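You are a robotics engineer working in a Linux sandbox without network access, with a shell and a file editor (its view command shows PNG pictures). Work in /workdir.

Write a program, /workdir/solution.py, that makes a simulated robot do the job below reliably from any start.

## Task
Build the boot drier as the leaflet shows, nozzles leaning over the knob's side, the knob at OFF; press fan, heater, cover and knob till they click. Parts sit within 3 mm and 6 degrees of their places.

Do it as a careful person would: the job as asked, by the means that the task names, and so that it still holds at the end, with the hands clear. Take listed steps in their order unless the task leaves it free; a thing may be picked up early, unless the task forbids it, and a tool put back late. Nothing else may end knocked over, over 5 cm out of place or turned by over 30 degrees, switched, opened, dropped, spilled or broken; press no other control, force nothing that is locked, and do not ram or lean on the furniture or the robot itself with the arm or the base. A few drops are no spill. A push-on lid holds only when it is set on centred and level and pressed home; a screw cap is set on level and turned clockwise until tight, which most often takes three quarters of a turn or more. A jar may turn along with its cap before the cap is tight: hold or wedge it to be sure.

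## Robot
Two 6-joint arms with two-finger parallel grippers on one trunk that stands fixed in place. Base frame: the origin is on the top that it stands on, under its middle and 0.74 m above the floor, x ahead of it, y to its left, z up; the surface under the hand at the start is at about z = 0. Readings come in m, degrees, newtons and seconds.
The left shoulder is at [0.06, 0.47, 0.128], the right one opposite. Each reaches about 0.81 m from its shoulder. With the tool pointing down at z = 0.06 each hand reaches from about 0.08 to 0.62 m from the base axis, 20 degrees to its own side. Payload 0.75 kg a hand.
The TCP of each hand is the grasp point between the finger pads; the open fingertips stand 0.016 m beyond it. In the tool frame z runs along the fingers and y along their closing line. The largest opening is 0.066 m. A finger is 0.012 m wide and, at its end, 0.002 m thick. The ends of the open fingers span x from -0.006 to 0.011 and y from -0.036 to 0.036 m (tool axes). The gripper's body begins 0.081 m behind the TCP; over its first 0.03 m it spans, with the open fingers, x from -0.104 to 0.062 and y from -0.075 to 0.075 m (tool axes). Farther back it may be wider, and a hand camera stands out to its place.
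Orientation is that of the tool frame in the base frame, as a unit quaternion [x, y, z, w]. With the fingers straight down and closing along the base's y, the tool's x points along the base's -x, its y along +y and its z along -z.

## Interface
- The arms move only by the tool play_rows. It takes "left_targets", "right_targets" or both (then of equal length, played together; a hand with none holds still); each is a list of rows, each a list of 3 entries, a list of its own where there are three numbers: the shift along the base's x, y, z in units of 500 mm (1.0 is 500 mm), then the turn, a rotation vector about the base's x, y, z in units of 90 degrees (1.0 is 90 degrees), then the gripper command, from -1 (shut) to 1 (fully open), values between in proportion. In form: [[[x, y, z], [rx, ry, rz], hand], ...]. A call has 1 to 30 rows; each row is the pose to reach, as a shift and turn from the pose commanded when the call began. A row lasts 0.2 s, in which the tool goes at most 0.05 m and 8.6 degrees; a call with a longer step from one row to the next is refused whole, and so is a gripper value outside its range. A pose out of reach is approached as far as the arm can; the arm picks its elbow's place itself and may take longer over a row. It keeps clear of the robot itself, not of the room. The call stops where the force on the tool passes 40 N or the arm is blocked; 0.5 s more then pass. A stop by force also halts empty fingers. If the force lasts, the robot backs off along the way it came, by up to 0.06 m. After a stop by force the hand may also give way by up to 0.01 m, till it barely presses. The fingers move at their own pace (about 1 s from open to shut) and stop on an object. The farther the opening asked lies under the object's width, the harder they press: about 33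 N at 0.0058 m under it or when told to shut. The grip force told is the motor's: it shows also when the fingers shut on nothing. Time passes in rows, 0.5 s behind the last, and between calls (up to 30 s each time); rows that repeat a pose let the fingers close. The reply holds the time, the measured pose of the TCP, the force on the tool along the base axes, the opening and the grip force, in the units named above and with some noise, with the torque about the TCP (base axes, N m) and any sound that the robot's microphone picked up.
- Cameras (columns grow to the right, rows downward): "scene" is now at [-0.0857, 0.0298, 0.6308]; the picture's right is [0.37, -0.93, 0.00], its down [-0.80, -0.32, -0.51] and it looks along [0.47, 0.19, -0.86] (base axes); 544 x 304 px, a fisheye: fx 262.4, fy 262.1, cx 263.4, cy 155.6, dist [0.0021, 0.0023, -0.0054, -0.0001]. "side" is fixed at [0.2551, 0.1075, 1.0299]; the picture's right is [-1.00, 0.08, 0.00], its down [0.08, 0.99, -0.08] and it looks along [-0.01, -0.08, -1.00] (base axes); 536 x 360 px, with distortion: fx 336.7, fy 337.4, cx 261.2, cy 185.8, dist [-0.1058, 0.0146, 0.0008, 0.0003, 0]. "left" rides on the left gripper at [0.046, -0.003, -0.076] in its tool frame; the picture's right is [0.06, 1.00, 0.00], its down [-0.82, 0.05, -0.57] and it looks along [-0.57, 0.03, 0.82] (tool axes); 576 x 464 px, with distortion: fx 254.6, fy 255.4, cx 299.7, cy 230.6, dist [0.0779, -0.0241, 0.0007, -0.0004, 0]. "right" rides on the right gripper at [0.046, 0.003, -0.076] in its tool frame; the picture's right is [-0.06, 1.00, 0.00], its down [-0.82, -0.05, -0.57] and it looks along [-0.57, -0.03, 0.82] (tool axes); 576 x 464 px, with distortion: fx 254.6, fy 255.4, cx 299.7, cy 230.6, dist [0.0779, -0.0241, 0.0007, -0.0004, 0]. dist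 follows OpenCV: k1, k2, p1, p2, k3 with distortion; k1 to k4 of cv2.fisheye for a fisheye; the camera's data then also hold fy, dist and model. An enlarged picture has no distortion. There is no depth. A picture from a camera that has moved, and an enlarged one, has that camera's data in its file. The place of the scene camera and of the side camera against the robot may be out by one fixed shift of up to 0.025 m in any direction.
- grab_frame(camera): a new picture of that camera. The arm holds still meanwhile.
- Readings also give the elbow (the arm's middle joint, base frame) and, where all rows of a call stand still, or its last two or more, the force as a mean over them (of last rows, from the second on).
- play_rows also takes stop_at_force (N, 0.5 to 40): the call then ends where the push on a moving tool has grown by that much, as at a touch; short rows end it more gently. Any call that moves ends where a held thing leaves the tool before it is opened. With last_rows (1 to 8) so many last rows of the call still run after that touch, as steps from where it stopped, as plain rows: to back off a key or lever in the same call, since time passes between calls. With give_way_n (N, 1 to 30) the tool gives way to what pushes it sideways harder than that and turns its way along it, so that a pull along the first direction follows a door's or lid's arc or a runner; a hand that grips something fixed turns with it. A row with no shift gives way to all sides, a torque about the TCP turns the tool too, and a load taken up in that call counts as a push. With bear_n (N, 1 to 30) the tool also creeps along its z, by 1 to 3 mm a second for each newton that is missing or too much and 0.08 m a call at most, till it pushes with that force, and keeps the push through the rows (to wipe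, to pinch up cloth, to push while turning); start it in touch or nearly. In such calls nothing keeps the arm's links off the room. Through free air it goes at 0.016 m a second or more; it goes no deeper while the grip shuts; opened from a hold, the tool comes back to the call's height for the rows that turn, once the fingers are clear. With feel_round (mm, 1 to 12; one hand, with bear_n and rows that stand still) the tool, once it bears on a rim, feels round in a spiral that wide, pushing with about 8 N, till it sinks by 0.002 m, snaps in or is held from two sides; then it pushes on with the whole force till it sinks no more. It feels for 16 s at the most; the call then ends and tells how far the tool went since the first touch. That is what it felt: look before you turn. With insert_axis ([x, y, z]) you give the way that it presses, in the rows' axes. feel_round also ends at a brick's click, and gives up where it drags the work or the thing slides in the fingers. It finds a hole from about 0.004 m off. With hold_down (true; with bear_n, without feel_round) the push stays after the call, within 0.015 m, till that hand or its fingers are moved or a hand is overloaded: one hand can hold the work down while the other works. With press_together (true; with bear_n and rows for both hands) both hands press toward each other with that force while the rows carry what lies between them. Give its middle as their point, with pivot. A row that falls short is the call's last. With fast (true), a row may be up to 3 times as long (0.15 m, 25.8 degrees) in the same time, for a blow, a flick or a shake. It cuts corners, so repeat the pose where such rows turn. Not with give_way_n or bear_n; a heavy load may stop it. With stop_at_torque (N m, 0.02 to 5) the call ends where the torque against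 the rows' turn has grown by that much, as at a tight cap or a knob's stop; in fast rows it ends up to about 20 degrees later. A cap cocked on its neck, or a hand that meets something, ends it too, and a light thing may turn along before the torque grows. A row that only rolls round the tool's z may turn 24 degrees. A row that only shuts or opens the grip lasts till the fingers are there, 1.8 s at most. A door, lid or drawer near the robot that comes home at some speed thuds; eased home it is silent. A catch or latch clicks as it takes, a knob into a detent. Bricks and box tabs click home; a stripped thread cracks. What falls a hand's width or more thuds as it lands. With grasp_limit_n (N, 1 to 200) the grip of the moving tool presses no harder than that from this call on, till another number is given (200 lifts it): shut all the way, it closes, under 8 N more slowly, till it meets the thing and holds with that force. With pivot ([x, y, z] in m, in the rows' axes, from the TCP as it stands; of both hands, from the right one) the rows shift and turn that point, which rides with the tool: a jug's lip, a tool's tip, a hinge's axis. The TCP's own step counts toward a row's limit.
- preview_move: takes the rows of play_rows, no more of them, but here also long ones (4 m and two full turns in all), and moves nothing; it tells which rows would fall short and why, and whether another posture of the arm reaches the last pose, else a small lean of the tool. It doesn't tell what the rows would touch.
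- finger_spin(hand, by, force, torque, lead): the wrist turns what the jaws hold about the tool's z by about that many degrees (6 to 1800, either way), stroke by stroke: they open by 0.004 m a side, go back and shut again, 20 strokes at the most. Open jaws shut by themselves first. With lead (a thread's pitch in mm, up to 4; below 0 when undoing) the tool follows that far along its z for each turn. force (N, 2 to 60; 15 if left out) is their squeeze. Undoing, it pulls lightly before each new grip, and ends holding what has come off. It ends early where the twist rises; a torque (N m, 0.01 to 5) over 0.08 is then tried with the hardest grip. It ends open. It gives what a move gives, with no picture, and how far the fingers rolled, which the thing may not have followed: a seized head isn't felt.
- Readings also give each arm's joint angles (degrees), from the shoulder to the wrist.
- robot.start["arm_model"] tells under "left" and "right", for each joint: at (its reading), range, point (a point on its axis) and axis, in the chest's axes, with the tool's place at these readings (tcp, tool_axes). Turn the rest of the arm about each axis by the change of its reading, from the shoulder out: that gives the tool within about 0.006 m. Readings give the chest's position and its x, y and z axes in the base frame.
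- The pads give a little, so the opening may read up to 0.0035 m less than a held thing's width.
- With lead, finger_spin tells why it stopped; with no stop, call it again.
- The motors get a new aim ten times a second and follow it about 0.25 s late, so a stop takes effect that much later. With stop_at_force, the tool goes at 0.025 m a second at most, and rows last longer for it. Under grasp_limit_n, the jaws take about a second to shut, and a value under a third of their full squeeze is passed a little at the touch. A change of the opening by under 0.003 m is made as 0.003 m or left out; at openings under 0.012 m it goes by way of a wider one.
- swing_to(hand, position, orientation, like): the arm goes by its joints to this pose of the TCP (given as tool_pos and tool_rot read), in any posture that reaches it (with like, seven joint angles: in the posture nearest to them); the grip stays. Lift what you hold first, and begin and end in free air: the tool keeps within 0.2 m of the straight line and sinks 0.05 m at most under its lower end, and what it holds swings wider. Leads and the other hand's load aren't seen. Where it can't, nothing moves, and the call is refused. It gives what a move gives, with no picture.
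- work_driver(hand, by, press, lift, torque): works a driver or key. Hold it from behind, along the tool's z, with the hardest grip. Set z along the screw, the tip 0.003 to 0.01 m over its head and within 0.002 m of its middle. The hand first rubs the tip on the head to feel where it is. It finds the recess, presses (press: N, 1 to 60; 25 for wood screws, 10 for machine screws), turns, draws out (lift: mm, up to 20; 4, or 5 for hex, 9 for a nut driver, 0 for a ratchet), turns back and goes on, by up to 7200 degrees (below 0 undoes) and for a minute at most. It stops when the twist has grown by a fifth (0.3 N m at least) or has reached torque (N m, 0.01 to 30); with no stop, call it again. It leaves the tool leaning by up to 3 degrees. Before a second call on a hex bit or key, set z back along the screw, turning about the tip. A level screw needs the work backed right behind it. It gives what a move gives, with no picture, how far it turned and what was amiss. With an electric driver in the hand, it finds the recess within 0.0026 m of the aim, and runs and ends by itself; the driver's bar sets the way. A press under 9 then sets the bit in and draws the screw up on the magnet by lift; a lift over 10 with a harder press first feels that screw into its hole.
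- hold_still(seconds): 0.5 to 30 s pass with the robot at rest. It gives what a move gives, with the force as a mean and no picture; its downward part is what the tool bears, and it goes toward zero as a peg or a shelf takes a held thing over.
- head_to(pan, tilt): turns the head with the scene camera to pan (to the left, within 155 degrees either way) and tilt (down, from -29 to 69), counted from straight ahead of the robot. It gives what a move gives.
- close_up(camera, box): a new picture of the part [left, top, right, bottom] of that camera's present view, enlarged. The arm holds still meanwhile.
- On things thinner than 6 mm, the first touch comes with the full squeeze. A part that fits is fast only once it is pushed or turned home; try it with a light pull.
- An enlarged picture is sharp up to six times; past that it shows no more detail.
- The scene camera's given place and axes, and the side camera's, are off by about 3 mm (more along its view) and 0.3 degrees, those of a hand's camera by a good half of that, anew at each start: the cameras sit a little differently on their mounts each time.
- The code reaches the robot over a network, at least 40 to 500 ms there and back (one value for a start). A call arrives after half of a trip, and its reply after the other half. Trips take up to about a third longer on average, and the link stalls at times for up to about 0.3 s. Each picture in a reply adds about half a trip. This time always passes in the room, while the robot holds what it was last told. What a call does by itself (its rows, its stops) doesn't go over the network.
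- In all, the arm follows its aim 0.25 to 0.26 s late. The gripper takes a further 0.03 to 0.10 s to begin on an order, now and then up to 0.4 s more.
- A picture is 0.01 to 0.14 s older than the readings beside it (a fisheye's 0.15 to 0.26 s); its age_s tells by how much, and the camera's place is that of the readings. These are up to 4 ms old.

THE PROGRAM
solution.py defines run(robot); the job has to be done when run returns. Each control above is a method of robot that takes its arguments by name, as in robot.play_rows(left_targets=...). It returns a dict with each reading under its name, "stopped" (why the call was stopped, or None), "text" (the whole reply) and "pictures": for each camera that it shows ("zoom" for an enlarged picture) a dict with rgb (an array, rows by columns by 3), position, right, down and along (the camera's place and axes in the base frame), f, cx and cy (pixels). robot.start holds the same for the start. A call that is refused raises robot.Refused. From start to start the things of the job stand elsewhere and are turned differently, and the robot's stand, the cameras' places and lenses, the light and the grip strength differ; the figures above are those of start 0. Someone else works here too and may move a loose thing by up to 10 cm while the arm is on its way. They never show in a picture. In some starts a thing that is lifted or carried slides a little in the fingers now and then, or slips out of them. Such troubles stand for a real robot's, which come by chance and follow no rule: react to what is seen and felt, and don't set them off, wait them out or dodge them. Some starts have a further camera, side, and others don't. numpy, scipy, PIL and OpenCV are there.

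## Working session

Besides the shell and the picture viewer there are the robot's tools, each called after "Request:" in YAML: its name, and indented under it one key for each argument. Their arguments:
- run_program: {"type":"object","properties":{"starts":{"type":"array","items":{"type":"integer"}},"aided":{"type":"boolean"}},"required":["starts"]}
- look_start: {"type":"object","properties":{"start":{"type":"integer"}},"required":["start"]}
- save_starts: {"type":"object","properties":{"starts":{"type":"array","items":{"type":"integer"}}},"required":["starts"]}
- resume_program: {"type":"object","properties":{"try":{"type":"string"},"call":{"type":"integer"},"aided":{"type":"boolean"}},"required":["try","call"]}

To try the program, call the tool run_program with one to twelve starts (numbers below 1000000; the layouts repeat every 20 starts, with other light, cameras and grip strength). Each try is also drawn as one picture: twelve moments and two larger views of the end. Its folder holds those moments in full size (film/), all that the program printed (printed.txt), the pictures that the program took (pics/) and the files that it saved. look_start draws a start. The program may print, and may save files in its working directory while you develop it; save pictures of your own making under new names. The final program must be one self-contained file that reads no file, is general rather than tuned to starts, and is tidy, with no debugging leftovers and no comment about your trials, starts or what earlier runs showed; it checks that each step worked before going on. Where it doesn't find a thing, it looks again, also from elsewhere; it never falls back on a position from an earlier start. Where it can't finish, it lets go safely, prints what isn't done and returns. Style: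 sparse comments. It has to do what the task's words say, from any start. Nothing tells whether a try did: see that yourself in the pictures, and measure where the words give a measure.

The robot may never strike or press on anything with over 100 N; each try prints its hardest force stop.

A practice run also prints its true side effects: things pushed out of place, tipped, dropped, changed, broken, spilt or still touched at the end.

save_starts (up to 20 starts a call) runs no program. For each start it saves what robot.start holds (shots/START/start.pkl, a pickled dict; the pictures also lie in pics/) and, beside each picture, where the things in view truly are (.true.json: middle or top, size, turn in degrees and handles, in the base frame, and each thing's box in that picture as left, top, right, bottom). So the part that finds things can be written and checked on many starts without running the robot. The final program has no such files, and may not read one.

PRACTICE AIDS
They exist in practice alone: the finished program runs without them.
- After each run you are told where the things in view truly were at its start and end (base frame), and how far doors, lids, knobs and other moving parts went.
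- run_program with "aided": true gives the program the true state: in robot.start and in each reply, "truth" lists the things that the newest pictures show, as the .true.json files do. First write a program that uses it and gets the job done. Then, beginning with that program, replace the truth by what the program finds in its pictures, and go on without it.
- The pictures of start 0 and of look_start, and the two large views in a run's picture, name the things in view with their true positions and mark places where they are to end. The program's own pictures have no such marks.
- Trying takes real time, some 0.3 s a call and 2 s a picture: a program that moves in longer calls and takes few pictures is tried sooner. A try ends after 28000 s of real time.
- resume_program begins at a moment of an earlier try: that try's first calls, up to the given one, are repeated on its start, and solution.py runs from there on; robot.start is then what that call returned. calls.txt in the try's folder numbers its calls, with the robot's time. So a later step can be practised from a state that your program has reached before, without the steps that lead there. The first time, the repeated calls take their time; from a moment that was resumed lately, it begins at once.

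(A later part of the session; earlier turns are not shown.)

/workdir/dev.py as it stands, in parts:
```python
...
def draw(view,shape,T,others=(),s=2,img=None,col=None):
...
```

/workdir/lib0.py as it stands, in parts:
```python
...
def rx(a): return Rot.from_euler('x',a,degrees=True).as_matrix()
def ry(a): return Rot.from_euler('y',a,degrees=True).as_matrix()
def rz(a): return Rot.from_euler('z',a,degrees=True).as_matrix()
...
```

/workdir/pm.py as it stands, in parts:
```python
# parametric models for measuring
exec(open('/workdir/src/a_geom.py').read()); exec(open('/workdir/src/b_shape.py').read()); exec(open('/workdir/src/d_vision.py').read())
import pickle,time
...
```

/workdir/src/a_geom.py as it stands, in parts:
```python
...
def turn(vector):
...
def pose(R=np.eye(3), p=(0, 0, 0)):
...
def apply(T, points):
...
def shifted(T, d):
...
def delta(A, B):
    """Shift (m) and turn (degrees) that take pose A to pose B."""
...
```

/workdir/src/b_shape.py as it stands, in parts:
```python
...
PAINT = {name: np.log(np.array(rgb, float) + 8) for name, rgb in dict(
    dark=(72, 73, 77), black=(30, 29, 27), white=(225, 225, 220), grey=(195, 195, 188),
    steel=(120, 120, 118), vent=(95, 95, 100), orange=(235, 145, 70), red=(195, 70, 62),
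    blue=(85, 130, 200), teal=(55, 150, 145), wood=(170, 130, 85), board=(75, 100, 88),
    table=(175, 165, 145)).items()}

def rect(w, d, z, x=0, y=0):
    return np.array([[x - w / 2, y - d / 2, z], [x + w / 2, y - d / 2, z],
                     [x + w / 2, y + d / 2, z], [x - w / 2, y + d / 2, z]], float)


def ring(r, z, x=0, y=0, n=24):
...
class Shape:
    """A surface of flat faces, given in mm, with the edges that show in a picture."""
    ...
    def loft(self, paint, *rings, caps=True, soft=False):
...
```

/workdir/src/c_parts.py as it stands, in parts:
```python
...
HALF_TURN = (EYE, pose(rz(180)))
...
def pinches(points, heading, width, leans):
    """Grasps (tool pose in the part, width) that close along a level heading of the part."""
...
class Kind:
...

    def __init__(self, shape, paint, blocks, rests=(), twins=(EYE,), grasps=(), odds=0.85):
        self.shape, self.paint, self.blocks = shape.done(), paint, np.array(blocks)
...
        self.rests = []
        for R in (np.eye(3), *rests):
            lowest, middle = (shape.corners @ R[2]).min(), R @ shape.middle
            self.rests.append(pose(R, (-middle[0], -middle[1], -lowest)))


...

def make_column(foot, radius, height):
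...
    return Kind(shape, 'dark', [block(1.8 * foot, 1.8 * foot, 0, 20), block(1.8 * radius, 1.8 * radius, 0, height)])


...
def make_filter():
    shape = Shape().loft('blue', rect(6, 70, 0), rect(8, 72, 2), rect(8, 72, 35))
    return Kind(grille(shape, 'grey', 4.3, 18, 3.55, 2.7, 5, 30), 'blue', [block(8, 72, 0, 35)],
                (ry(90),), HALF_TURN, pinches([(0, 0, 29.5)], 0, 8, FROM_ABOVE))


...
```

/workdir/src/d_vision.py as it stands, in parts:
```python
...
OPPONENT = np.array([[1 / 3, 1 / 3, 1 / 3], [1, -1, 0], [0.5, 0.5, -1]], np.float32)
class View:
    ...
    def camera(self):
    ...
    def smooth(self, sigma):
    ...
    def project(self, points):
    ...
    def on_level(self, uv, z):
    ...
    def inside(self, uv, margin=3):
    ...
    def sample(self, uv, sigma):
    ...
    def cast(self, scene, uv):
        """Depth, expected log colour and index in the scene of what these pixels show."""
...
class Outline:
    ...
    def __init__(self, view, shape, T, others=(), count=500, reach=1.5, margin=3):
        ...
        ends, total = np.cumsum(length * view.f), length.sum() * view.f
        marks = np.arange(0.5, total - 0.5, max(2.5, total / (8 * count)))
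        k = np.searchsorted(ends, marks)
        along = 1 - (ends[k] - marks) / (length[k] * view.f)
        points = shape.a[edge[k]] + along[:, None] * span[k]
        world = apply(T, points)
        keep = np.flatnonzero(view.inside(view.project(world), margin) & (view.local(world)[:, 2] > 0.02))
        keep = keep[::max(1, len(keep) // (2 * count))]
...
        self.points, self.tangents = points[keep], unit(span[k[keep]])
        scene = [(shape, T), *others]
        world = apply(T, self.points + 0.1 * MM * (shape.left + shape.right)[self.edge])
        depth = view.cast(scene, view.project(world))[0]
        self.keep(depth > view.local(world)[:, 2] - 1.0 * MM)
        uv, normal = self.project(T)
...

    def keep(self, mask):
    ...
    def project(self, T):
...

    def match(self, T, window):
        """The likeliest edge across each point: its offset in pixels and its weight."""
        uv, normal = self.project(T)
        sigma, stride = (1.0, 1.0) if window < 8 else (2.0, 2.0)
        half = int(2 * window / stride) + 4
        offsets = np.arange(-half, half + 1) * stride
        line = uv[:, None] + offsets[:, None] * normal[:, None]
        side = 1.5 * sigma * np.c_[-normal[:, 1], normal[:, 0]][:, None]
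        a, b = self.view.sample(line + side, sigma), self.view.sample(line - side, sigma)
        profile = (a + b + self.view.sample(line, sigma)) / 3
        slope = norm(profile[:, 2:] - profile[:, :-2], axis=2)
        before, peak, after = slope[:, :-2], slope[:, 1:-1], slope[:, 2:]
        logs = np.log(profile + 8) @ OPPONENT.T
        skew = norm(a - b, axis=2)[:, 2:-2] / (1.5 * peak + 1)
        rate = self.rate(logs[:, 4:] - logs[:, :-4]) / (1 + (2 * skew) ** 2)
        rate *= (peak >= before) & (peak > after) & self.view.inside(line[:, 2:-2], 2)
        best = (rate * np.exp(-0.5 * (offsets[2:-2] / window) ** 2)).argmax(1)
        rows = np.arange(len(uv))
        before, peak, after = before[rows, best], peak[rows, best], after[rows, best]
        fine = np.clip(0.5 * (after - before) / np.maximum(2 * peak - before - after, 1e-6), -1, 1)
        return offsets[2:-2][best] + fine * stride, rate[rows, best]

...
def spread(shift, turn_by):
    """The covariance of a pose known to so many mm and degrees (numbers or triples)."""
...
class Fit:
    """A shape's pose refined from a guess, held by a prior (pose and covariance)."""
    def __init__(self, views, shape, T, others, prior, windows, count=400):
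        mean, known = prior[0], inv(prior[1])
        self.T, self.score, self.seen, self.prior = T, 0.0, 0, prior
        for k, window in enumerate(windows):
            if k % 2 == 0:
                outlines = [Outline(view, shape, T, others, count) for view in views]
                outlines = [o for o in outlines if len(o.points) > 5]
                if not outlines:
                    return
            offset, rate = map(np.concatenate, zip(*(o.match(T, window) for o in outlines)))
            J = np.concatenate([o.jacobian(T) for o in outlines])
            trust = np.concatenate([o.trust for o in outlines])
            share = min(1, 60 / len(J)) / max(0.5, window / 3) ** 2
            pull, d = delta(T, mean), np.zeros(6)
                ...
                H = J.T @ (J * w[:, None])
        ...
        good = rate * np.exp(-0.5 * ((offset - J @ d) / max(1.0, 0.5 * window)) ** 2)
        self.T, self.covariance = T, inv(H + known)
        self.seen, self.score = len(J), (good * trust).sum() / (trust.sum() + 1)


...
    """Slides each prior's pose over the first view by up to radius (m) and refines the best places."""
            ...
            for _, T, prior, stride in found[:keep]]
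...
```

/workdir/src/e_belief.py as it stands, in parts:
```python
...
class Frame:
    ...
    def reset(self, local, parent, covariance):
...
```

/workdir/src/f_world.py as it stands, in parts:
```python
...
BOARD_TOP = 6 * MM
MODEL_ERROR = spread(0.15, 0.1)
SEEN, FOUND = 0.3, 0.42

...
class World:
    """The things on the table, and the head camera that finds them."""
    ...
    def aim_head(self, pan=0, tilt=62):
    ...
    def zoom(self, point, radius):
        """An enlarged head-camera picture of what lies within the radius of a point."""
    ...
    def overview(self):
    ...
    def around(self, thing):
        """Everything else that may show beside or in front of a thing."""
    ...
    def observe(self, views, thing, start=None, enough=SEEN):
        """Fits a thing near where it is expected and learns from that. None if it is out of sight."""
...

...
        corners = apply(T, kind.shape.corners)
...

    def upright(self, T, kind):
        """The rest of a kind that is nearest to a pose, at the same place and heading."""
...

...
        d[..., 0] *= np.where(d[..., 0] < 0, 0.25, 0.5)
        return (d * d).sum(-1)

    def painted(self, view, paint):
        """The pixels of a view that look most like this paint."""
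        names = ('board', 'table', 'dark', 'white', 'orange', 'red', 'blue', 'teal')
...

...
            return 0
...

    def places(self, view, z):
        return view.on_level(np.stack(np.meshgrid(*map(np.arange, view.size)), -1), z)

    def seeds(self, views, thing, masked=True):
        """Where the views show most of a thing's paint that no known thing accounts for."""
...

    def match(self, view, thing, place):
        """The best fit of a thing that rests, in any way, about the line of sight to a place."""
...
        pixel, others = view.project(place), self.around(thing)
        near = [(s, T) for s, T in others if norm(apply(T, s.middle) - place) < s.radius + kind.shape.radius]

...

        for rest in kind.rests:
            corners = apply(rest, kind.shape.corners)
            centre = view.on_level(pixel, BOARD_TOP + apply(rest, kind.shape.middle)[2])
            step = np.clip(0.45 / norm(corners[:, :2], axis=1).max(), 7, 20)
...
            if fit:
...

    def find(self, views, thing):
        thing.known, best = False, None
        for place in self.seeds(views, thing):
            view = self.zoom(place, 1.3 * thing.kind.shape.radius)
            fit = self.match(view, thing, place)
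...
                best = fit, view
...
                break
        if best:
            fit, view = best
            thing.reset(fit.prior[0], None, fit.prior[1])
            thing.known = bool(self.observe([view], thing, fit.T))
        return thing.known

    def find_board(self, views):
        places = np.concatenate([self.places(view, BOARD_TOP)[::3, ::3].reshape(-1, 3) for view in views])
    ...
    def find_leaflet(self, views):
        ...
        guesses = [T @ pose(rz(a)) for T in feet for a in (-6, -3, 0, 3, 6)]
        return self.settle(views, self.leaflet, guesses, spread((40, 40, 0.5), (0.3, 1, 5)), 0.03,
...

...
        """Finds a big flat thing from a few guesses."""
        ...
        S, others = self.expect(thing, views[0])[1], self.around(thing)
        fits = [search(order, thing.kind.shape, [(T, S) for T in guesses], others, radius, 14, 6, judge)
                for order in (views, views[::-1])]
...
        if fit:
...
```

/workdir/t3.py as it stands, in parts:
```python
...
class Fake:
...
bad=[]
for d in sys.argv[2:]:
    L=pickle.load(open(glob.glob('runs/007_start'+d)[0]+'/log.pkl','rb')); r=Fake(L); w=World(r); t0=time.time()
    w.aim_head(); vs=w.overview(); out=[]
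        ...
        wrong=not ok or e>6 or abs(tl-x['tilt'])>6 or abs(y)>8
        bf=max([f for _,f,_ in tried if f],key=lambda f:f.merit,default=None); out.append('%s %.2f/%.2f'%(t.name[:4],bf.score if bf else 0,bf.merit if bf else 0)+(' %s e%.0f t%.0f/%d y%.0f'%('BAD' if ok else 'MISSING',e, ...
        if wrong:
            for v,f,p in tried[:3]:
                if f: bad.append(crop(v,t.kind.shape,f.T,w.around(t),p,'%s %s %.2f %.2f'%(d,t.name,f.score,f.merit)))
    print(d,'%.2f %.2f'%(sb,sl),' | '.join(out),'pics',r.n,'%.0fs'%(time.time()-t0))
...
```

View /workdir/v/a.png

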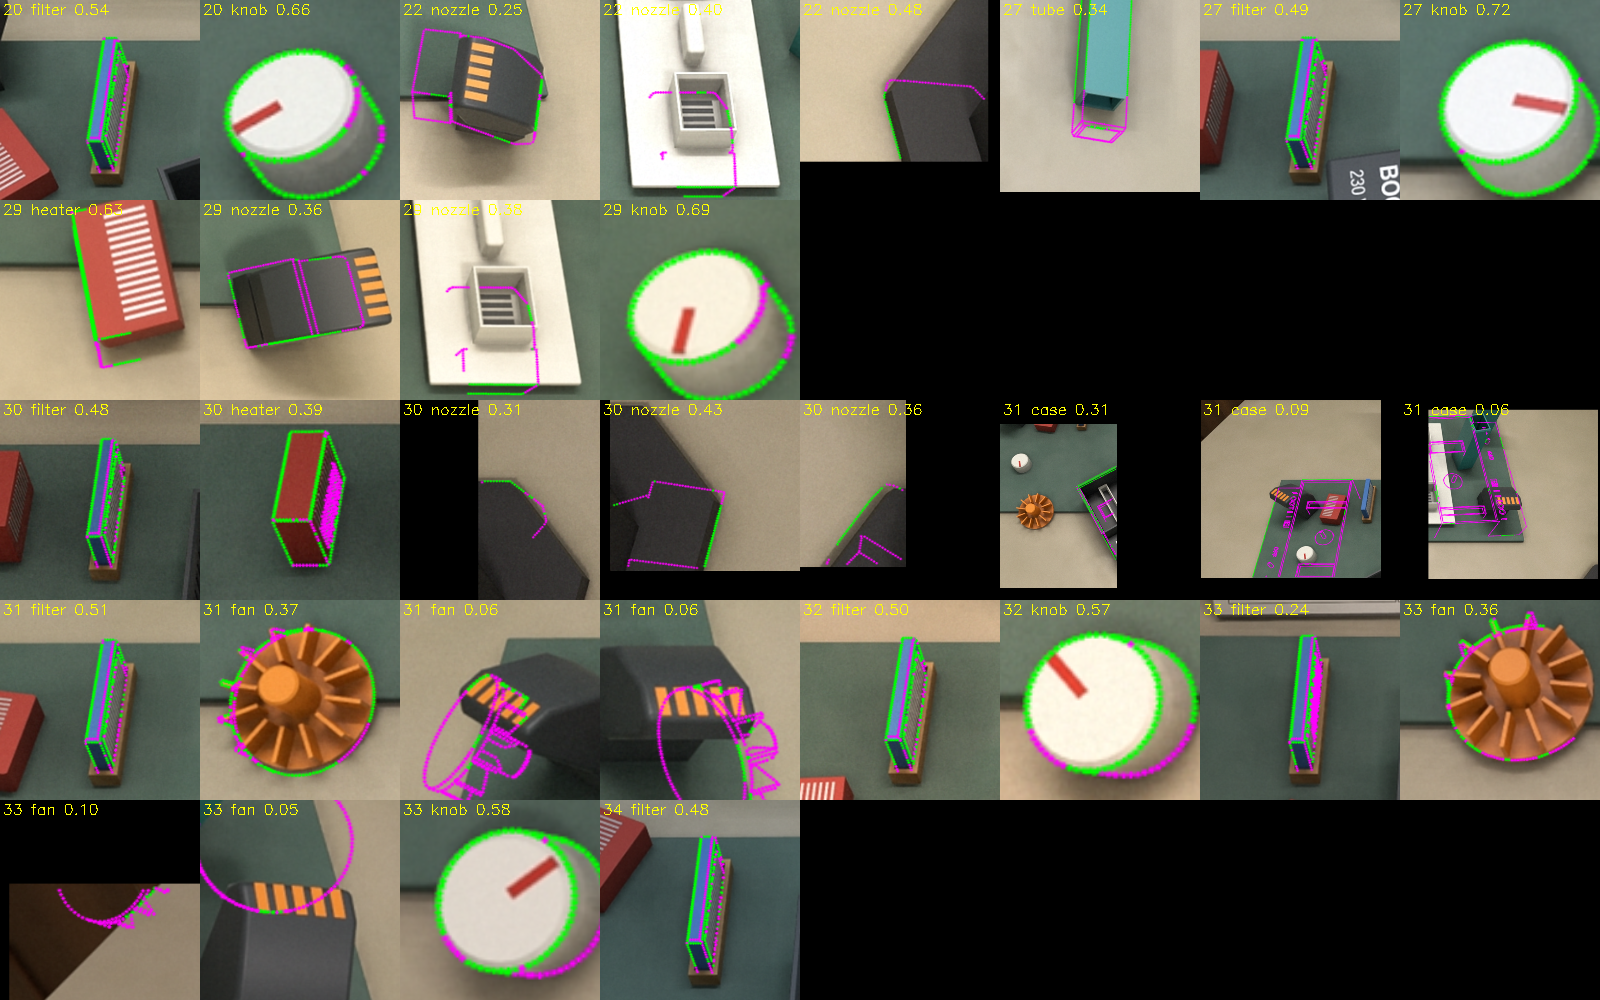

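```bash
cd /workdir && python3 - <<'E'
def sub(f,a,b):
    s=open(f).read(); assert s.count(a)==1,(f,a,s.count(a)); open(f,'w').write(s.replace(a,b))
v='src/d_vision.py'
sub(v,"""        _, colour, owner = view.cast(scene, np.r_[uv + reach * normal, uv - reach * normal])
        n = len(uv)
        self.step = ((colour[:n] - colour[n:]) @ OPPONENT.T).astype(np.float32)
        self.trust = (self.step ** 2).sum(1) / ((self.step ** 2).sum(1) + 0.12)
        own = (owner[:n] == 0) | (owner[n:] == 0)
        self.keep(own & ((owner[:n] != owner[n:]) | (self.trust > 1e-3) | (shape.left != shape.right).any(1)[self.edge]
                         & (np.abs(shape.left @ T[2, :3]) < 0.5)[self.edge] & (np.abs(shape.right @ T[2, :3]) < 0.5)[self.edge]))
""","""        _, colour, owner = view.cast(scene, np.concatenate([uv + d * reach * normal for d in (1, -1, 2.2, -2.2)]))
        colour, owner = colour.reshape(4, -1, 3) @ OPPONENT.T, owner.reshape(4, -1)
        self.step = (colour[0] - colour[1]).astype(np.float32)
        size = (self.step ** 2).sum(1)
        narrow = ((colour[:2] - colour[2:]) ** 2).sum((0, 2)) > 0.5 * size
        self.trust = size / (size + 0.12) * np.where(narrow, 0.3, 1)
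        upright = (np.abs(shape.left @ T[2, :3]) < 0.5) & (np.abs(shape.right @ T[2, :3]) < 0.5)
        corner = (upright & (shape.left != shape.right).any(1))[self.edge]
        self.keep((owner[:2] == 0).any(0) & ((owner[0] != owner[1]) | (size > 1e-4) | corner))
""")
sub(v,"""        self.view, self.edge, self.along = view, edge[k[keep]], along[keep]
""","""        self.view, self.edge = view, edge[k[keep]]
""")
sub(v,"""def search(views, shape, priors, others, radius, steps=14, keep=3):""",
"""def search(views, shape, priors, others, radius, steps=14, keep=3, judge=lambda fit: fit.score):""")
sub(v,"return max(fits, key=lambda f: f.score, default=None)","return max(fits, key=judge, default=None)")
c='src/c_parts.py'
sub(c,"""def make_column(foot, radius, height):
    shape = Shape().loft('dark', ring(foot, 0, n=8), ring(foot, 20, n=8))
    shape.loft('dark', ring(radius, 20, n=8), ring(radius, height, n=8))
""","""def make_column(foot, radius, height):
    shape = Shape().loft('dark', ring(foot, 0, n=16), ring(foot, 20, n=16))
    shape.loft('dark', ring(radius, 20, n=8), ring(radius, min(height, 120), n=8))
""")
sub(c,"(ry(90), rx(180)), HALF_TURN, pinches([(0, 0, 29.5)]","(ry(90),), HALF_TURN, pinches([(0, 0, 29.5)]")
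w='src/f_world.py'
s=open(w).read()
a=s.index("    def resting("); b=s.index("    def upright(")
s=s[:a]+'''    def resting(self, kind, T, doubt=4 * MM):
        """The pose lowered onto board or table, with its covariance; near the board's edge also tipped."""
        corners = apply(T, kind.shape.corners)
        floor = corners[:, 2].min()
        low = corners[corners[:, 2] < floor + 4 * MM]
        spot = apply(inv(self.board.T), low)[:, :2]
        inset = np.array([0.135, 0.35]) - np.abs(spot)
        if inset.min() > doubt or inset.min(1).max() < -doubt:
            return [(shifted(T, UP * (BOARD_TOP * (inset.min() > 0) - floor)), spread((40, 40, 0.5), (0.7, 0.7, 30)))]
        axis = inset.min(0).argmin()
        outward, foot = self.board.T[:3, axis] * np.sign(spot[:, axis].mean()), (low.min(0) + low.max(0)) / 2
        tip = min(np.degrees(1.8 * BOARD_TOP / np.ptp(low @ outward)), 20)
        tipped = pose(turn(np.cross(UP, outward) * tip), foot * [1, 1, 0] + UP * BOARD_TOP) @ shifted(T, -foot)
        return [(P, spread((40, 40, 2.5), (0.7 * tip, 0.7 * tip, 30)))
                for P in (shifted(T, UP * (BOARD_TOP - floor)), tipped)]

'''+s[b:]
a=s.index("    def painted("); b=s.index("    def places(")
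s=s[:a]+'''    def mismatch(self, rgb, paint):
        """How unlike a paint these colours are, allowing for shade."""
        d = ((np.log(rgb + 8) - self.balance - paint) @ OPPONENT.T).astype(np.float32)
        d[..., 0] *= np.where(d[..., 0] < 0, 0.25, 0.5)
        return (d * d).sum(-1)

    def painted(self, view, paint):
        """The pixels of a view that look most like this paint."""
        names = ('board', 'table', 'dark', 'white', 'orange', 'red', 'blue', 'teal')
        return np.argmin([self.mismatch(view.smooth(1.0), PAINT[n]) for n in names], 0) == names.index(paint)

    def explained(self, view, shape, T, others):
        """The share of the disc round a shape whose colours the shape accounts for and nothing else does."""
        centre, line = apply(T, shape.middle), np.linspace(-1, 1, 36)
        grid = np.stack(np.meshgrid(line, line), -1).reshape(-1, 2)
        uv = view.project(centre + grid @ view.camera[:3, :2].T * shape.radius)
        uv = uv[view.inside(uv)]
        if not len(uv):
            return 0
        _, colour, owner = view.cast([(shape, T), *others], uv)
        seen, behind = view.sample(uv[None], 1.0)[0], view.cast([(shape, shifted(T, UP * 9)), *others], uv)[1]
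        there, absent = self.mismatch(seen, colour), self.mismatch(seen, behind)
        return ((absent - there) / (absent + there + 0.02))[owner == 0].sum() / len(grid)

'''+s[b:]
a=s.index("    def match("); b=s.index("    def find_board(")
s=s[:a]+'''    def match(self, view, thing, place):
        """The best fit of a thing that rests, in any way, about the line of sight to a place."""
        kind, fits = thing.kind, []
        pixel, others = view.project(place), self.around(thing)
        near = [(s, T) for s, T in others if norm(apply(T, s.middle) - place) < s.radius + kind.shape.radius]

        def merit(fit):
            return fit.score * self.explained(view, kind.shape, fit.T, near)

        for rest in kind.rests:
            corners = apply(rest, kind.shape.corners)
            centre = view.on_level(pixel, BOARD_TOP + apply(rest, kind.shape.middle)[2])
            step = np.clip(0.45 / norm(corners[:, :2], axis=1).max(), 7, 20)
            poses = [pose(rz(a), centre) @ rest for a in np.arange(0, kind.period, step)]
            priors = [prior for T in poses for prior in self.resting(kind, T, 12 * MM)]
            fit = search([view], kind.shape, priors, near, 0.014 + 0.35 * kind.shape.radius, 11, 4, merit)
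            if fit:
                prior = min(self.resting(kind, self.upright(fit.T, kind)), key=lambda p: norm(delta(p[0], fit.T)[3:]))
                fit = Fit([view], kind.shape, fit.T, others, prior, (5, 4, 3, 2, 1.5))
                fit.merit = merit(fit) * (1 if rest is kind.rests[0] else kind.odds)
                fits.append(fit)
        return max(fits, key=lambda fit: fit.merit, default=None)

    def find(self, views, thing):
        thing.known, best = False, None
        for place in self.seeds(views, thing):
            view = self.zoom(place, 1.3 * thing.kind.shape.radius)
            fit = self.match(view, thing, place)
            if fit and fit.score > FOUND and fit.merit > 0.03 and (best is None or fit.merit > best[0].merit):
                best = fit, view
            if best and best[0].merit > 0.06:
                break
        if best:
            fit, view = best
            thing.reset(fit.prior[0], None, fit.prior[1])
            thing.known = bool(self.observe([view], thing, fit.T))
        return thing.known

'''+s[b:]
s=s.replace("spread((40, 40, 0.5), (0.3, 1, 5)), 0.03)","spread((40, 40, 0.5), (0.3, 1, 5)), 0.03,\n                           lambda fit: fit.score * ((inv(self.board.T) @ fit.T)[0, 3] > 0.147))")
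s=s.replace("def settle(self, views, thing, guesses, covariance, radius):","def settle(self, views, thing, guesses, covariance, radius, judge=lambda fit: fit.score):")
s=s.replace("others, radius)\n                for order","others, radius, 14, 6, judge)\n                for order")
s=s.replace("fit = max(filter(None, fits), key=lambda f: f.score, default=None)","fit = max(filter(None, fits), key=judge, default=None)")
open(w,'w').write(s)
sub(c,"twins=(EYE,), grasps=()):","twins=(EYE,), grasps=(), odds=0.85):")
sub(c,"self.twins, self.grasps = twins, list(grasps)","self.twins, self.grasps, self.odds, self.period = twins, list(grasps), odds, 360")
s=open('t3.py').read()
s=s.replace("out.append('%s %.2f'%(t.name[:4],last[0].score)","bf=max([f for _,f,_ in tried if f],key=lambda f:f.merit,default=None); out.append('%s %.2f/%.2f'%(t.name[:4],bf.score if bf else 0,bf.merit if bf else 0)").replace("'%s %s %.2f'%(d,t.name,f.score)","'%s %s %.2f %.2f'%(d,t.name,f.score,f.merit)")
open('t3.py','w').write(s)
E
cat > f3.sh <<'E'
export OMP_NUM_THREADS=1 OPENBLAS_NUM_THREADS=1; rm -f v/a.png v/b.png; (python3 t3.py a 20 21 22 27 29 & python3 t3.py b 30 31 32 33 34; wait); python3 -c "
import cv2,numpy as np
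cv2.imwrite('v/a.png',np.vstack([i for i in (cv2.imread('v/a.png'),cv2.imread('v/b.png')) if i is not None]))" 2>/dev/null
E
bash f3.sh
```

```text
30 0.71 0.53 case 0.55/0.07 | cove 0.66/0.14 | tube 0.77/0.10 | tube 0.61/0.08 | filt 0.44/0.04 | heat 0.53/0.13 | fan 0.47/0.21 | nozz 0.61/0.07 | nozz 0.64/0.04 | knob 0.68/0.34 pics 15 27s
31 0.55 0.55 case 0.55/0.08 | cove 0.73/0.15 | tube 0.47/0.09 | tube 0.55/0.02 MISSING e417 t0/0 y-11 | filt 0.48/0.05 | heat 0.59/0.14 | fan 0.40/0.20 MISSING e322 t0/12 y8 | nozz 0.64/0.09 | nozz 0.71/0.05 | knob 0.69/0.30 pics 17 25s
32 0.70 0.54 case 0.71/0.08 | cove 0.68/0.12 | tube 0.47/0.08 | tube 0.51/0.03 MISSING e412 t0/0 y-33 | filt 0.49/0.05 | heat 0.66/0.17 | fan 0.43/0.18 | nozz 0.58/0.05 | nozz 0.59/0.03 | knob 0.61/0.18 pics 18 34s
33 0.65 0.51 case 0.56/0.06 | cove 0.68/0.14 | tube 0.58/0.07 | tube 0.54/0.03 MISSING e420 t0/0 y10 | filt 0.26/0.02 MISSING e387 t0/0 y-90 | heat 0.67/0.15 | fan 0.39/0.16 MISSING e223 t0/0 y5 | nozz 0.69/0.03 MISSING e367 t0/0 y-85 | nozz 0.69/0.03 MISSING e367 t0/0 y-85 | knob 0.61/0.21 pics 21 40s
34 0.72 0.54 case 0.53/0.08 | cove 0.72/0.15 | tube 0.61/0.09 | tube 0.00/0.00 MISSING e107 t0/90 y0 | filt 0.44/0.04 | heat 0.66/0.15 | fan 0.42/0.19 | nozz 0.65/0.07 | nozz 0.64/0.07 | knob 0.61/0.24 pics 11 21s
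20 0.61 0.52 case 0.62/0.08 | cove 0.72/0.15 | tube 0.48/0.08 | tube 0.57/0.04 | filt 0.50/0.05 | heat 0.53/0.11 | fan 0.44/0.20 | nozz 0.67/0.12 | nozz 0.68/0.05 | knob 0.69/0.30 pics 15 26s
21 0.75 0.55 case 0.56/0.07 | cove 0.70/0.14 | tube 0.61/0.12 | tube 0.09/-0.00 MISSING e214 t0/0 y78 | filt 0.44/0.04 | heat 0.65/0.15 | fan 0.51/0.21 | nozz 0.70/0.08 | nozz 0.71/0.05 | knob 0.60/0.19 pics 16 29s
22 0.64 0.55 case 0.65/0.08 | cove 0.68/0.13 | tube 0.55/0.11 | tube 0.54/0.03 MISSING e421 t0/0 y46 | filt 0.50/0.05 | heat 0.69/0.18 | fan 0.46/0.20 | nozz 0.71/0.10 | nozz 0.61/0.03 | knob 0.69/0.33 pics 16 32s
27 0.63 0.55 case 0.61/0.10 | cove 0.73/0.16 | tube 0.61/0.07 | tube 0.07/-0.01 MISSING e195 t0/90 y0 | filt 0.47/0.05 | heat 0.66/0.15 | fan 0.48/0.22 | nozz 0.66/0.07 | nozz 0.72/0.06 | knob 0.68/0.32 pics 15 27s
29 0.65 0.54 case 0.53/0.07 | cove 0.66/0.13 | tube 0.48/0.09 | tube 0.55/0.05 | filt 0.46/0.04 | heat 0.64/0.08 | fan 0.44/0.20 | nozz 0.59/0.05 | nozz 0.59/0.04 | knob 0.70/0.34 pics 18 33s
```

View /workdir/v/a.png

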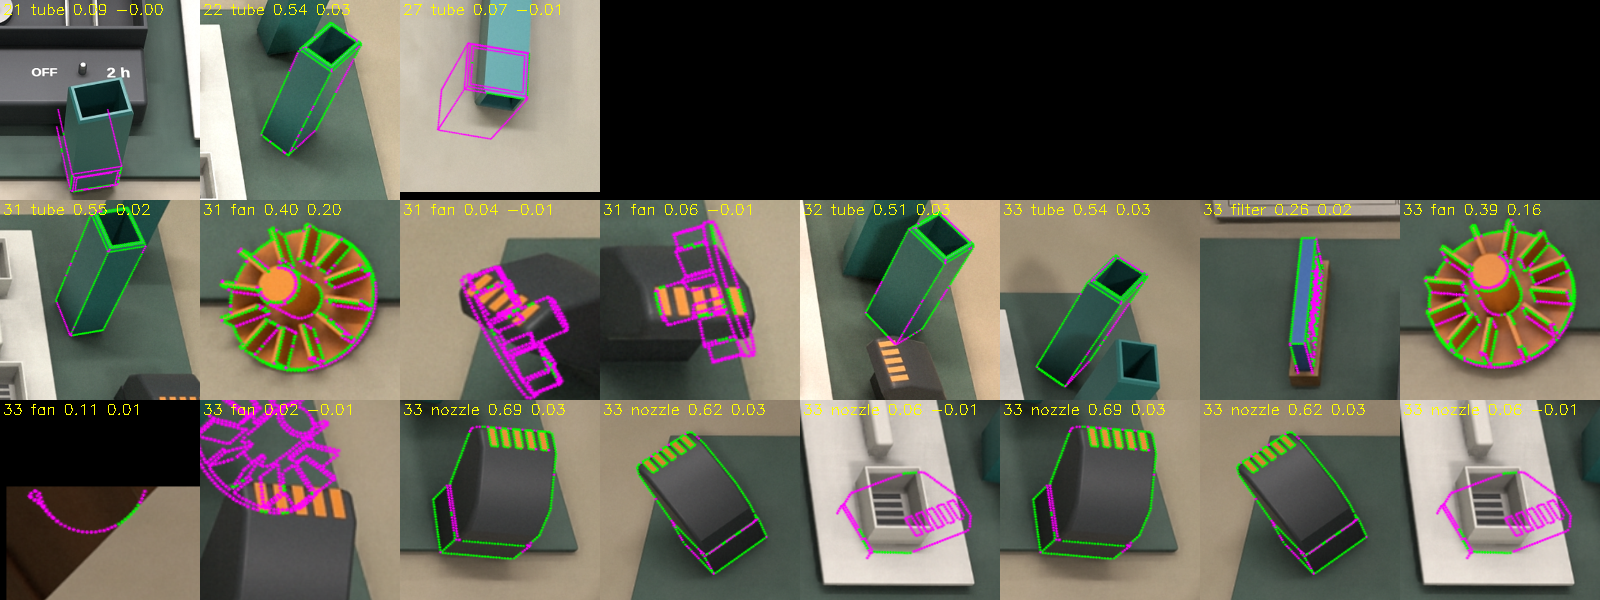

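```bash
cd /workdir && cat > ed.py <<'E'
def sub(f,a,b):
    f='/workdir/src/'+[x for x in __import__('os').listdir('/workdir/src') if x.startswith(f+'_')][0]
    s=open(f).read(); assert s.count(a)==1,(f,a,s.count(a)); open(f,'w').write(s.replace(a,b))
def between(f,a,b,new):
    f='/workdir/src/'+[x for x in __import__('os').listdir('/workdir/src') if x.startswith(f+'_')][0]
    s=open(f).read(); assert s.count(a)==1,(f,a,s.count(a)); i=s.index(a); j=s.index(b,i+1) if b else len(s); open(f,'w').write(s[:i]+new+s[j:])
E
python3 - <<'E'
from ed import *
sub('d',"""        self.keep((owner[:2] == 0).any(0) & ((owner[0] != owner[1]) | (size > 1e-4) | corner))""",
"""        self.rim = owner[0] != owner[1]
        self.keep((owner[:2] == 0).any(0) & (self.rim | (size > 1e-4) | corner))""")
sub('d',"""        self.T, self.covariance = T, inv(H + known)
""","""        rim = np.concatenate([o.rim for o in outlines])
        trust = trust * np.where(rim, 1, min(1, (trust[rim].sum() + 5) / (trust[~rim].sum() + 5)))
        self.T, self.covariance = T, inv(H + known)
""")
sub('f',"""        near = [(s, T) for s, T in others if norm(apply(T, s.middle) - place) < s.radius + kind.shape.radius]
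""","""        ground = [(self.board.kind.shape, self.board.T)]
""")
sub('f',"fit.T, near)\n","fit.T, others)\n")
sub('f',"priors, near, 0.014","priors, ground, 0.014")
sub('f',"fit.score > FOUND and fit.merit > 0.03","fit.score > SEEN and fit.merit > 0.012")
sub('f',"best[0].merit > 0.06","best[0].merit > 0.03 and best[0].score > 0.42")
sub('f',"SEEN, FOUND = 0.3, 0.42","SEEN = 0.3")
sub('b',"teal=(55, 150, 145)","teal=(78, 148, 145)")
s=open('t3.py').read()
s=s.replace("        if wrong:\n","""        if not wrong:
            v=max([x for x in tried if x[1]],key=lambda x:x[1].merit)[0]; uv=np.random.rand(6000,2)*v.size
            _,c,o=v.cast([(t.kind.shape,t.T)]+w.around(t),uv); seen=np.log(v.sample(uv[None],1.0)[0]+8)-w.balance
            tint=(c-PAINT[t.kind.paint]); m=(o==0)&(np.ptp(tint,axis=1)<1e-6)&(tint[:,0]<1e-6)&(tint[:,0]>-1.1)
            for nm,mm in(('top',m&(tint[:,0]>-.1)),('side',m&(tint[:,0]<-.5))):
                if mm.sum()>20: col.setdefault((t.name,nm),[]).append(np.median(seen[mm]-tint[mm],axis=0))
        if wrong:\n""").replace("bad=[]","bad=[]; col={}")+"\nif os.environ.get('COL'):\n    for k,v in col.items(): print(k,(np.exp(np.mean(v,0))-8).round(),end='; ')\n"
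open('t3.py','w').write(s)
E
COL=1 bash f3.sh
```

```text
20 0.61 0.52 case 0.51/0.06 | cove 0.73/0.15 | tube 0.54/0.13 | tube 0.62/0.10 | filt 0.50/0.05 | heat 0.53/0.11 | fan 0.46/0.20 | nozz 0.67/0.12 | nozz 0.68/0.05 | knob 0.69/0.30 pics 12 23s
21 0.75 0.55 case 0.47/0.06 | cove 0.71/0.14 | tube 0.66/0.16 | tube 0.56/0.05 | filt 0.44/0.04 | heat 0.67/0.15 | fan 0.52/0.22 | nozz 0.71/0.05 | nozz 0.70/0.08 | knob 0.60/0.19 pics 12 22s
22 0.64 0.55 case 0.54/0.07 | cove 0.69/0.14 | tube 0.61/0.15 | tube 0.57/0.08 | filt 0.50/0.05 | heat 0.69/0.18 | fan 0.48/0.21 | nozz 0.60/0.03 | nozz 0.71/0.10 | knob 0.69/0.33 pics 12 22s
27 0.63 0.55 case 0.54/0.09 | cove 0.73/0.16 | tube 0.63/0.12 | tube 0.65/0.09 | filt 0.48/0.05 | heat 0.66/0.15 | fan 0.50/0.23 | nozz 0.66/0.07 | nozz 0.72/0.06 | knob 0.67/0.32 pics 12 21s
29 0.65 0.54 case 0.41/0.06 | cove 0.66/0.14 | tube 0.52/0.09 | tube 0.58/0.09 | filt 0.46/0.04 | heat 0.63/0.07 | fan 0.45/0.20 | nozz 0.59/0.05 | nozz 0.59/0.04 | knob 0.70/0.34 pics 15 27s
('case', 'top') [77. 86. 86.]; ('case', 'side') [69. 78. 71.]; ('cover', 'top') [196. 214. 203.]; ('tube', 'side') [ 79. 159. 142.]; ('filter', 'top') [ 70. 118. 172.]; ('filter', 'side') [111. 147. 160.]; ('heater', 'top') [152.  73.  63.]; ('heater', 'side') [133.  69.  54.]; ('fan', 'top') [146.  99.  55.]; ('fan', 'side') [204. 116.  31.]; ('nozzle', 'top') [64. 72. 69.]; ('nozzle', 'side') [73. 86. 78.]; ('knob', 'top') [200. 218. 208.]; ('cover', 'side') [201. 219. 199.]; ('tube', 'top') [ 98. 158. 151.]; ('knob', 'side') [226. 246. 218.]; 30 0.71 0.53 case 0.46/0.06 | cove 0.66/0.14 | tube 0.63/0.14 | tube 0.78/0.18 | filt 0.42/0.04 | heat 0.53/0.13 | fan 0.49/0.22 | nozz 0.61/0.07 | nozz 0.64/0.04 | knob 0.68/0.34 pics 12 23s
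31 0.55 0.55 case 0.44/0.07 | cove 0.74/0.15 | tube 0.52/0.11 | tube 0.55/0.05 | filt 0.49/0.05 | heat 0.62/0.14 | fan 0.41/0.21 | nozz 0.64/0.09 | nozz 0.71/0.05 | knob 0.68/0.30 pics 14 24s
32 0.70 0.54 case 0.60/0.07 | cove 0.68/0.12 | tube 0.50/0.09 | tube 0.58/0.09 | filt 0.49/0.05 | heat 0.66/0.17 | fan 0.45/0.19 | nozz 0.60/0.04 | nozz 0.59/0.05 | knob 0.61/0.18 pics 12 21s
33 0.65 0.51 case 0.48/0.05 | cove 0.68/0.14 | tube 0.58/0.09 | tube 0.57/0.08 | filt 0.28/0.02 MISSING e387 t0/0 y-90 | heat 0.68/0.15 | fan 0.40/0.17 | nozz 0.69/0.03 | nozz 0.62/0.03 | knob 0.59/0.20 pics 21 40s
34 0.72 0.54 case 0.41/0.07 | cove 0.72/0.15 | tube 0.43/0.05 | tube 0.64/0.10 | filt 0.44/0.04 | heat 0.68/0.15 | fan 0.44/0.20 | nozz 0.65/0.07 | nozz 0.64/0.07 | knob 0.61/0.24 pics 15 27s
('case', 'top') [77. 86. 85.]; ('case', 'side') [62. 73. 70.]; ('cover', 'top') [201. 220. 207.]; ('cover', 'side') [252. 275. 253.]; ('tube', 'side') [ 74. 159. 144.]; ('tube', 'top') [ 78. 147. 140.]; ('filter', 'top') [ 68. 116. 170.]; ('filter', 'side') [102. 145. 155.]; ('heater', 'top') [151.  71.  60.]; ('heater', 'side') [129.  61.  48.]; ('fan', 'top') [150. 102.  55.]; ('fan', 'side') [236. 137.  37.]; ('nozzle', 'top') [66. 75. 73.]; ('nozzle', 'side') [79. 92. 84.]; ('knob', 'top') [209. 229. 215.]; ('knob', 'side') [236. 258. 232.]; 
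```

```bash
cd /workdir && python3 - <<'E'
from ed import *
between('b',"    dark=(72, 73, 77)","\n\n\ndef rect","""    dark=(72, 74, 77), white=(215, 215, 212), grey=(186, 186, 181), steel=(115, 115, 114),
    vent=(92, 92, 97), orange=(205, 118, 55), red=(160, 66, 60), blue=(72, 112, 170),
    teal=(80, 142, 141), wood=(160, 120, 80), board=(76, 93, 86), table=(175, 165, 145)).items()}""")
sub('c',"'grey', 4.3, 18","'grey', 4.05, 18")
E
cat > t4.py <<'E'
exec(open('t3.py').read().split("for d in sys.argv")[0])
ims=[]
for d in sys.argv[1:]:
    L=pickle.load(open(glob.glob('runs/007_start'+d)[0]+'/log.pkl','rb')); r=Fake(L); w=World(r)
    w.aim_head(); vs=w.overview(); w.find_board(vs); w.find_leaflet(vs)
    t=w.filter; tried.clear(); w.find(vs,t); v,f,p=tried[0]; print(f.score,f.merit,(inv(w.board.T)@f.T)[:3,3]*1000)
    for im in (cv2.resize(v.rgb[:,:,::-1],None,fx=4,fy=4,interpolation=cv2.INTER_CUBIC),draw(v,w.stand.kind.shape,w.stand.T,[(t.kind.shape,f.T)]+w.around(w.stand),4,draw(v,t.kind.shape,f.T,w.around(t),4))):
        c=(v.project(apply(f.T,t.kind.shape.middle))*4).astype(int); ims.append(im[c[1]-300:c[1]+340,c[0]-130:c[0]+130])
cv2.imwrite('v/a.png',np.hstack(ims))
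E
python3 t4.py 33 20 31
```

```text
0.2713699168023698 0.02281488292202877 [ 70.56 164.36  -0.03]
0.49168085061274985 0.05182992950145921 [ 70.25 164.66  -0.05]
0.49947312867313626 0.05161008266795405 [ 70.39 164.27  -0.08]
```

View /workdir/v/a.png

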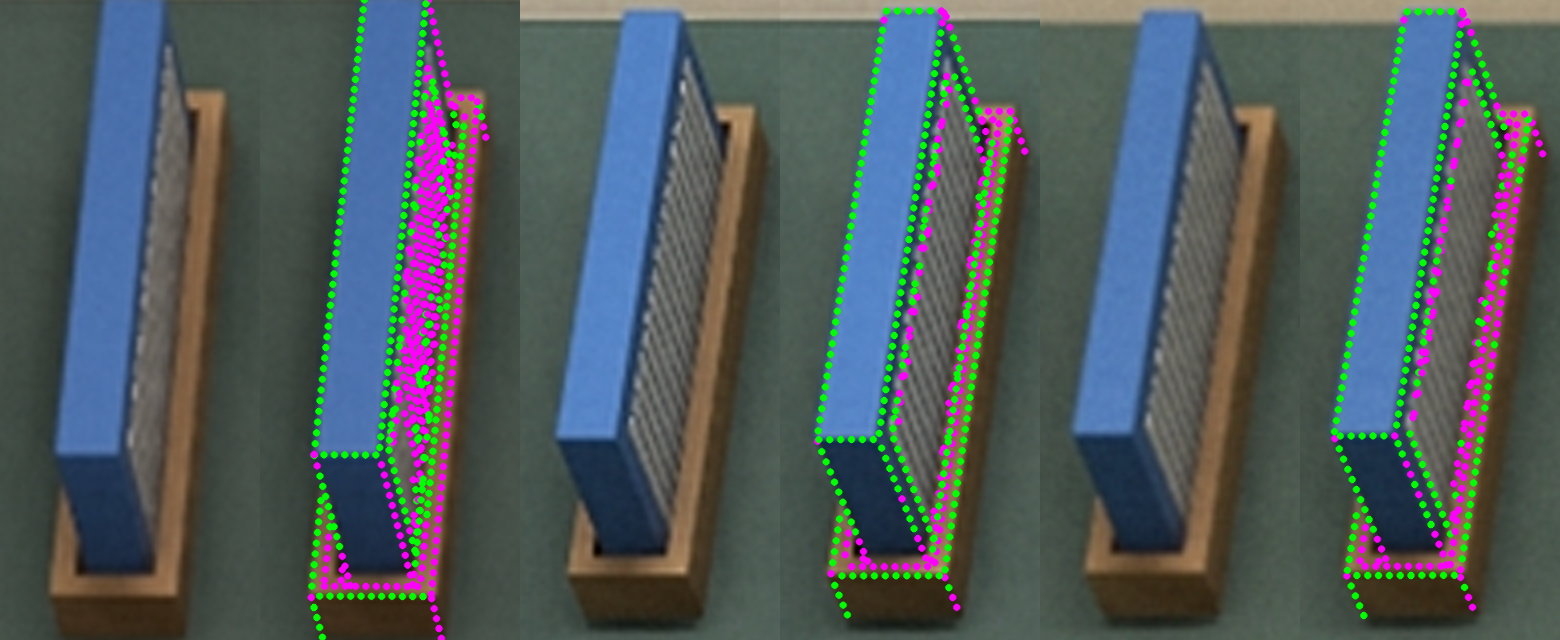

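```bash
cd /workdir && python3 - <<'E'
from ed import *
sub('c',"rect(6, 70, 0), rect(8, 72, 2), rect(8, 72, 35))","rect(6, 70, 0), rect(7.8, 72, 2), rect(7.8, 72, 35))")
sub('c',"'grey', 4.05, 18, 3.55, 2.7, 5, 30)","'grey', 3.95, 1, 0, 63, 5, 30)")
E
bash f3.sh | cut -c1-230; ls runs/005_start6 runs/006_start6; sed -n 1,12p runs/006_start6/calls.txt | cut -c1-200; grep -n "tilt\|tube\|nozzle" v/truth.txt | awk '$NF>0' | head -20; python3 -c "
import json;print(json.dumps(json.load(open('shots/0/pics/000_scene.true.json')))[:1500])"
```

```text
30 0.71 0.52 case 0.47/0.11 | cove 0.66/0.15 | tube 0.63/0.14 | tube 0.78/0.18 | filt 0.62/0.07 | heat 0.53/0.14 | fan 0.49/0.22 | nozz 0.60/0.11 | nozz 0.61/0.09 | knob 0.70/0.38 pics 12 22s
31 0.55 0.54 case 0.45/0.09 | cove 0.75/0.17 | tube 0.52/0.11 | tube 0.56/0.05 | filt 0.66/0.08 | heat 0.62/0.18 | fan 0.40/0.20 | nozz 0.62/0.12 | nozz 0.70/0.10 | knob 0.70/0.36 pics 14 23s
32 0.70 0.53 case 0.59/0.12 | cove 0.69/0.15 | tube 0.50/0.09 | tube 0.58/0.09 | filt 0.61/0.07 | heat 0.66/0.21 | fan 0.44/0.19 | nozz 0.57/0.07 | nozz 0.57/0.07 | knob 0.61/0.24 pics 12 22s
33 0.65 0.49 case 0.49/0.11 | cove 0.69/0.16 | tube 0.58/0.09 | tube 0.58/0.09 | filt 0.58/0.06 | heat 0.68/0.19 | fan 0.39/0.16 | nozz 0.69/0.10 | nozz 0.63/0.09 | knob 0.59/0.23 pics 15 24s
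34 0.72 0.53 case 0.42/0.10 | cove 0.73/0.17 | tube 0.44/0.05 | tube 0.64/0.10 | filt 0.61/0.07 | heat 0.69/0.19 | fan 0.43/0.19 | nozz 0.65/0.13 | nozz 0.62/0.13 | knob 0.62/0.28 pics 12 21s
20 0.61 0.51 case 0.52/0.10 | cove 0.74/0.17 | tube 0.55/0.14 | tube 0.62/0.11 | filt 0.66/0.08 | heat 0.54/0.14 | fan 0.45/0.20 | nozz 0.64/0.14 | nozz 0.66/0.09 | knob 0.70/0.36 pics 12 23s
21 0.75 0.53 case 0.49/0.10 | cove 0.71/0.16 | tube 0.66/0.16 | tube 0.57/0.05 | filt 0.63/0.07 | heat 0.67/0.19 | fan 0.52/0.21 | nozz 0.71/0.13 | nozz 0.69/0.16 | knob 0.60/0.23 pics 12 21s
22 0.64 0.54 case 0.54/0.11 | cove 0.70/0.15 | tube 0.61/0.15 | tube 0.57/0.09 | filt 0.64/0.08 | heat 0.69/0.21 | fan 0.48/0.21 | nozz 0.69/0.13 | nozz 0.57/0.05 | knob 0.70/0.39 pics 12 23s
27 0.63 0.54 case 0.55/0.12 | cove 0.73/0.17 | tube 0.63/0.12 | tube 0.65/0.09 | filt 0.64/0.08 | heat 0.66/0.18 | fan 0.49/0.22 | nozz 0.63/0.12 | nozz 0.71/0.11 | knob 0.68/0.34 pics 12 20s
29 0.65 0.53 case 0.42/0.10 | cove 0.67/0.15 | tube 0.52/0.09 | tube 0.59/0.09 | filt 0.63/0.07 | heat 0.62/0.12 | fan 0.44/0.20 | nozz 0.57/0.09 | nozz 0.58/0.07 | knob 0.73/0.40 pics 15 25s
runs/005_start6:
calls.txt
film
film.png
g_-1_0_a.png
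g_-1_90_a.png
g_-1_hand.png
g_1_0_a.png
g_1_0_b.png
g_1_90_a.png
g_1_90_b.png
g_1_hand.png
log.pkl
pics
printed.txt
solution.py

runs/006_start6:
calls.txt
film
film.png
log.pkl
out.txt
pics
printed.txt
solution.py
1 2.6 s play_rows
2 4.6 s play_rows
3 5.8 s play_rows
4 7.0 s play_rows
5 8.2 s play_rows
6 9.4 s play_rows
7 10.6 s play_rows
8 11.8 s play_rows
9 12.9 s play_rows
10 14.2 s play_rows
11 15.3 s play_rows
12 16.5 s play_rows
42:    toe nozzle [0.194, -0.275, 0.039] [0.043, 0.056, 0.068] 167.0 16
55:    toe nozzle [0.19, -0.274, 0.038] [0.043, 0.056, 0.068] 157.0 13
98:    air tube [0.137, -0.157, 0.018] [0.036, 0.028, 0.11] -10.0 90
133:    toe nozzle [0.194, -0.283, 0.038] [0.043, 0.056, 0.068] 9.0 15
137:    air tube [0.132, -0.203, 0.014] [0.036, 0.028, 0.11] -69.0 90
146:    toe nozzle [0.164, -0.016, 0.018] [0.043, 0.056, 0.068] -60.0 70
189:    air tube [0.087, -0.078, 0.014] [0.036, 0.028, 0.11] 78.0 90
224:    toe nozzle [0.189, -0.282, 0.038] [0.043, 0.056, 0.068] -4.0 11
254:    air tube [0.144, -0.259, 0.018] [0.036, 0.028, 0.11] 17.0 90
{"time_s": 0.0, "things": [{"name": "drier case", "centre": [0.269, 0.042, 0.034], "size": [0.216, 0.147, 0.055], "yaw": 23.0, "tilt": 0, "foot_top_z": [0.006, 0.061], "box": [284, 119, 345, 199]}, {"name": "air filter", "centre": [0.41, 0.19, 0.024], "size": [0.008, 0.072, 0.035], "yaw": -90.0, "tilt": 0, "foot_top_z": [0.006, 0.041], "box": [274, 94, 284, 117]}, {"name": "air tube", "centre": [0.446, -0.273, 0.061], "size": [0.036, 0.028, 0.11], "yaw": 100.0, "tilt": 0, "foot_top_z": [0.006, 0.116], "box": [411, 123, 438, 152]}, {"name": "toe nozzle", "centre": [0.455, 0.272, 0.04], "size": [0.043, 0.056, 0.068], "yaw": 17.0, "tilt": 0, "foot_top_z": [0.006, 0.074], "box": [251, 75, 269, 98]}, {"name": "air tube",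 "centre": [0.374, -0.266, 0.061], "size": [0.036, 0.028, 0.11], "yaw": -155.0, "tilt": 0, "foot_top_z": [0.006, 0.116], "box": [408, 142, 437, 172]}, {"name": "toe nozzle", "centre": [0.234, -0.273, 0.04], "size": [0.043, 0.056, 0.068], "yaw": -96.0, "tilt": 0, "foot_top_z": [0.006, 0.074], "box": [404, 192, 430, 215]}, {"name": "fan wheel", "centre": [0.231, 0.214, 0.021], "size": [0.058, 0.058, 0.029], "yaw": 120.0, "tilt": 0, "foot_top_z": [0.006, 0.035], "box": [237, 143, 258, 162]}, {"name": "heater block", "centre": [0.378, 0.248, 0.015], "size": [0.018, 0.056, 0.034], "yaw": -178.0, "tilt": 90, "foot_top_z": [0.006, 0.024], "box": [249, 102, 265, 121]}, {"name": "drier cover", "centre": [0.34, -0.165, 0.022], "size": [0.216, 0.092, 0.032], "yaw": 0.0, "tilt
```

```bash
cd /workdir && ls v | head -80; ls runs/003_start13 runs/003_start13/pics | head -30
```

```text
W_case.pkl
W_cover.pkl
W_fan.pkl
W_heater.pkl
W_knob.pkl
W_nozzle.pkl
W_tube.pkl
c.png
cal6.pkl
console.npy
leaf.png
o1
o2
scene0.png
scene10.png
side0.png
side10.png
truth.txt
views_case.pkl
views_cover.pkl
views_fan.pkl
views_filt.pkl
views_heater.pkl
views_knob.pkl
views_nozzle.pkl
views_tube.pkl
runs/003_start13:
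calls.txt
film
film.png
log.pkl
pics
printed.txt
sc0.png
sc1.png
sc2.png
sc3.png
sc4.png
sc5.png
sc6.png
sc7.png
sc8.png
sc9.png
si0.png
si1.png
si2.png
si3.png
si4.png
si5.png
si6.png
si7.png
si8.png
si9.png
solution.py

runs/003_start13/pics:
```

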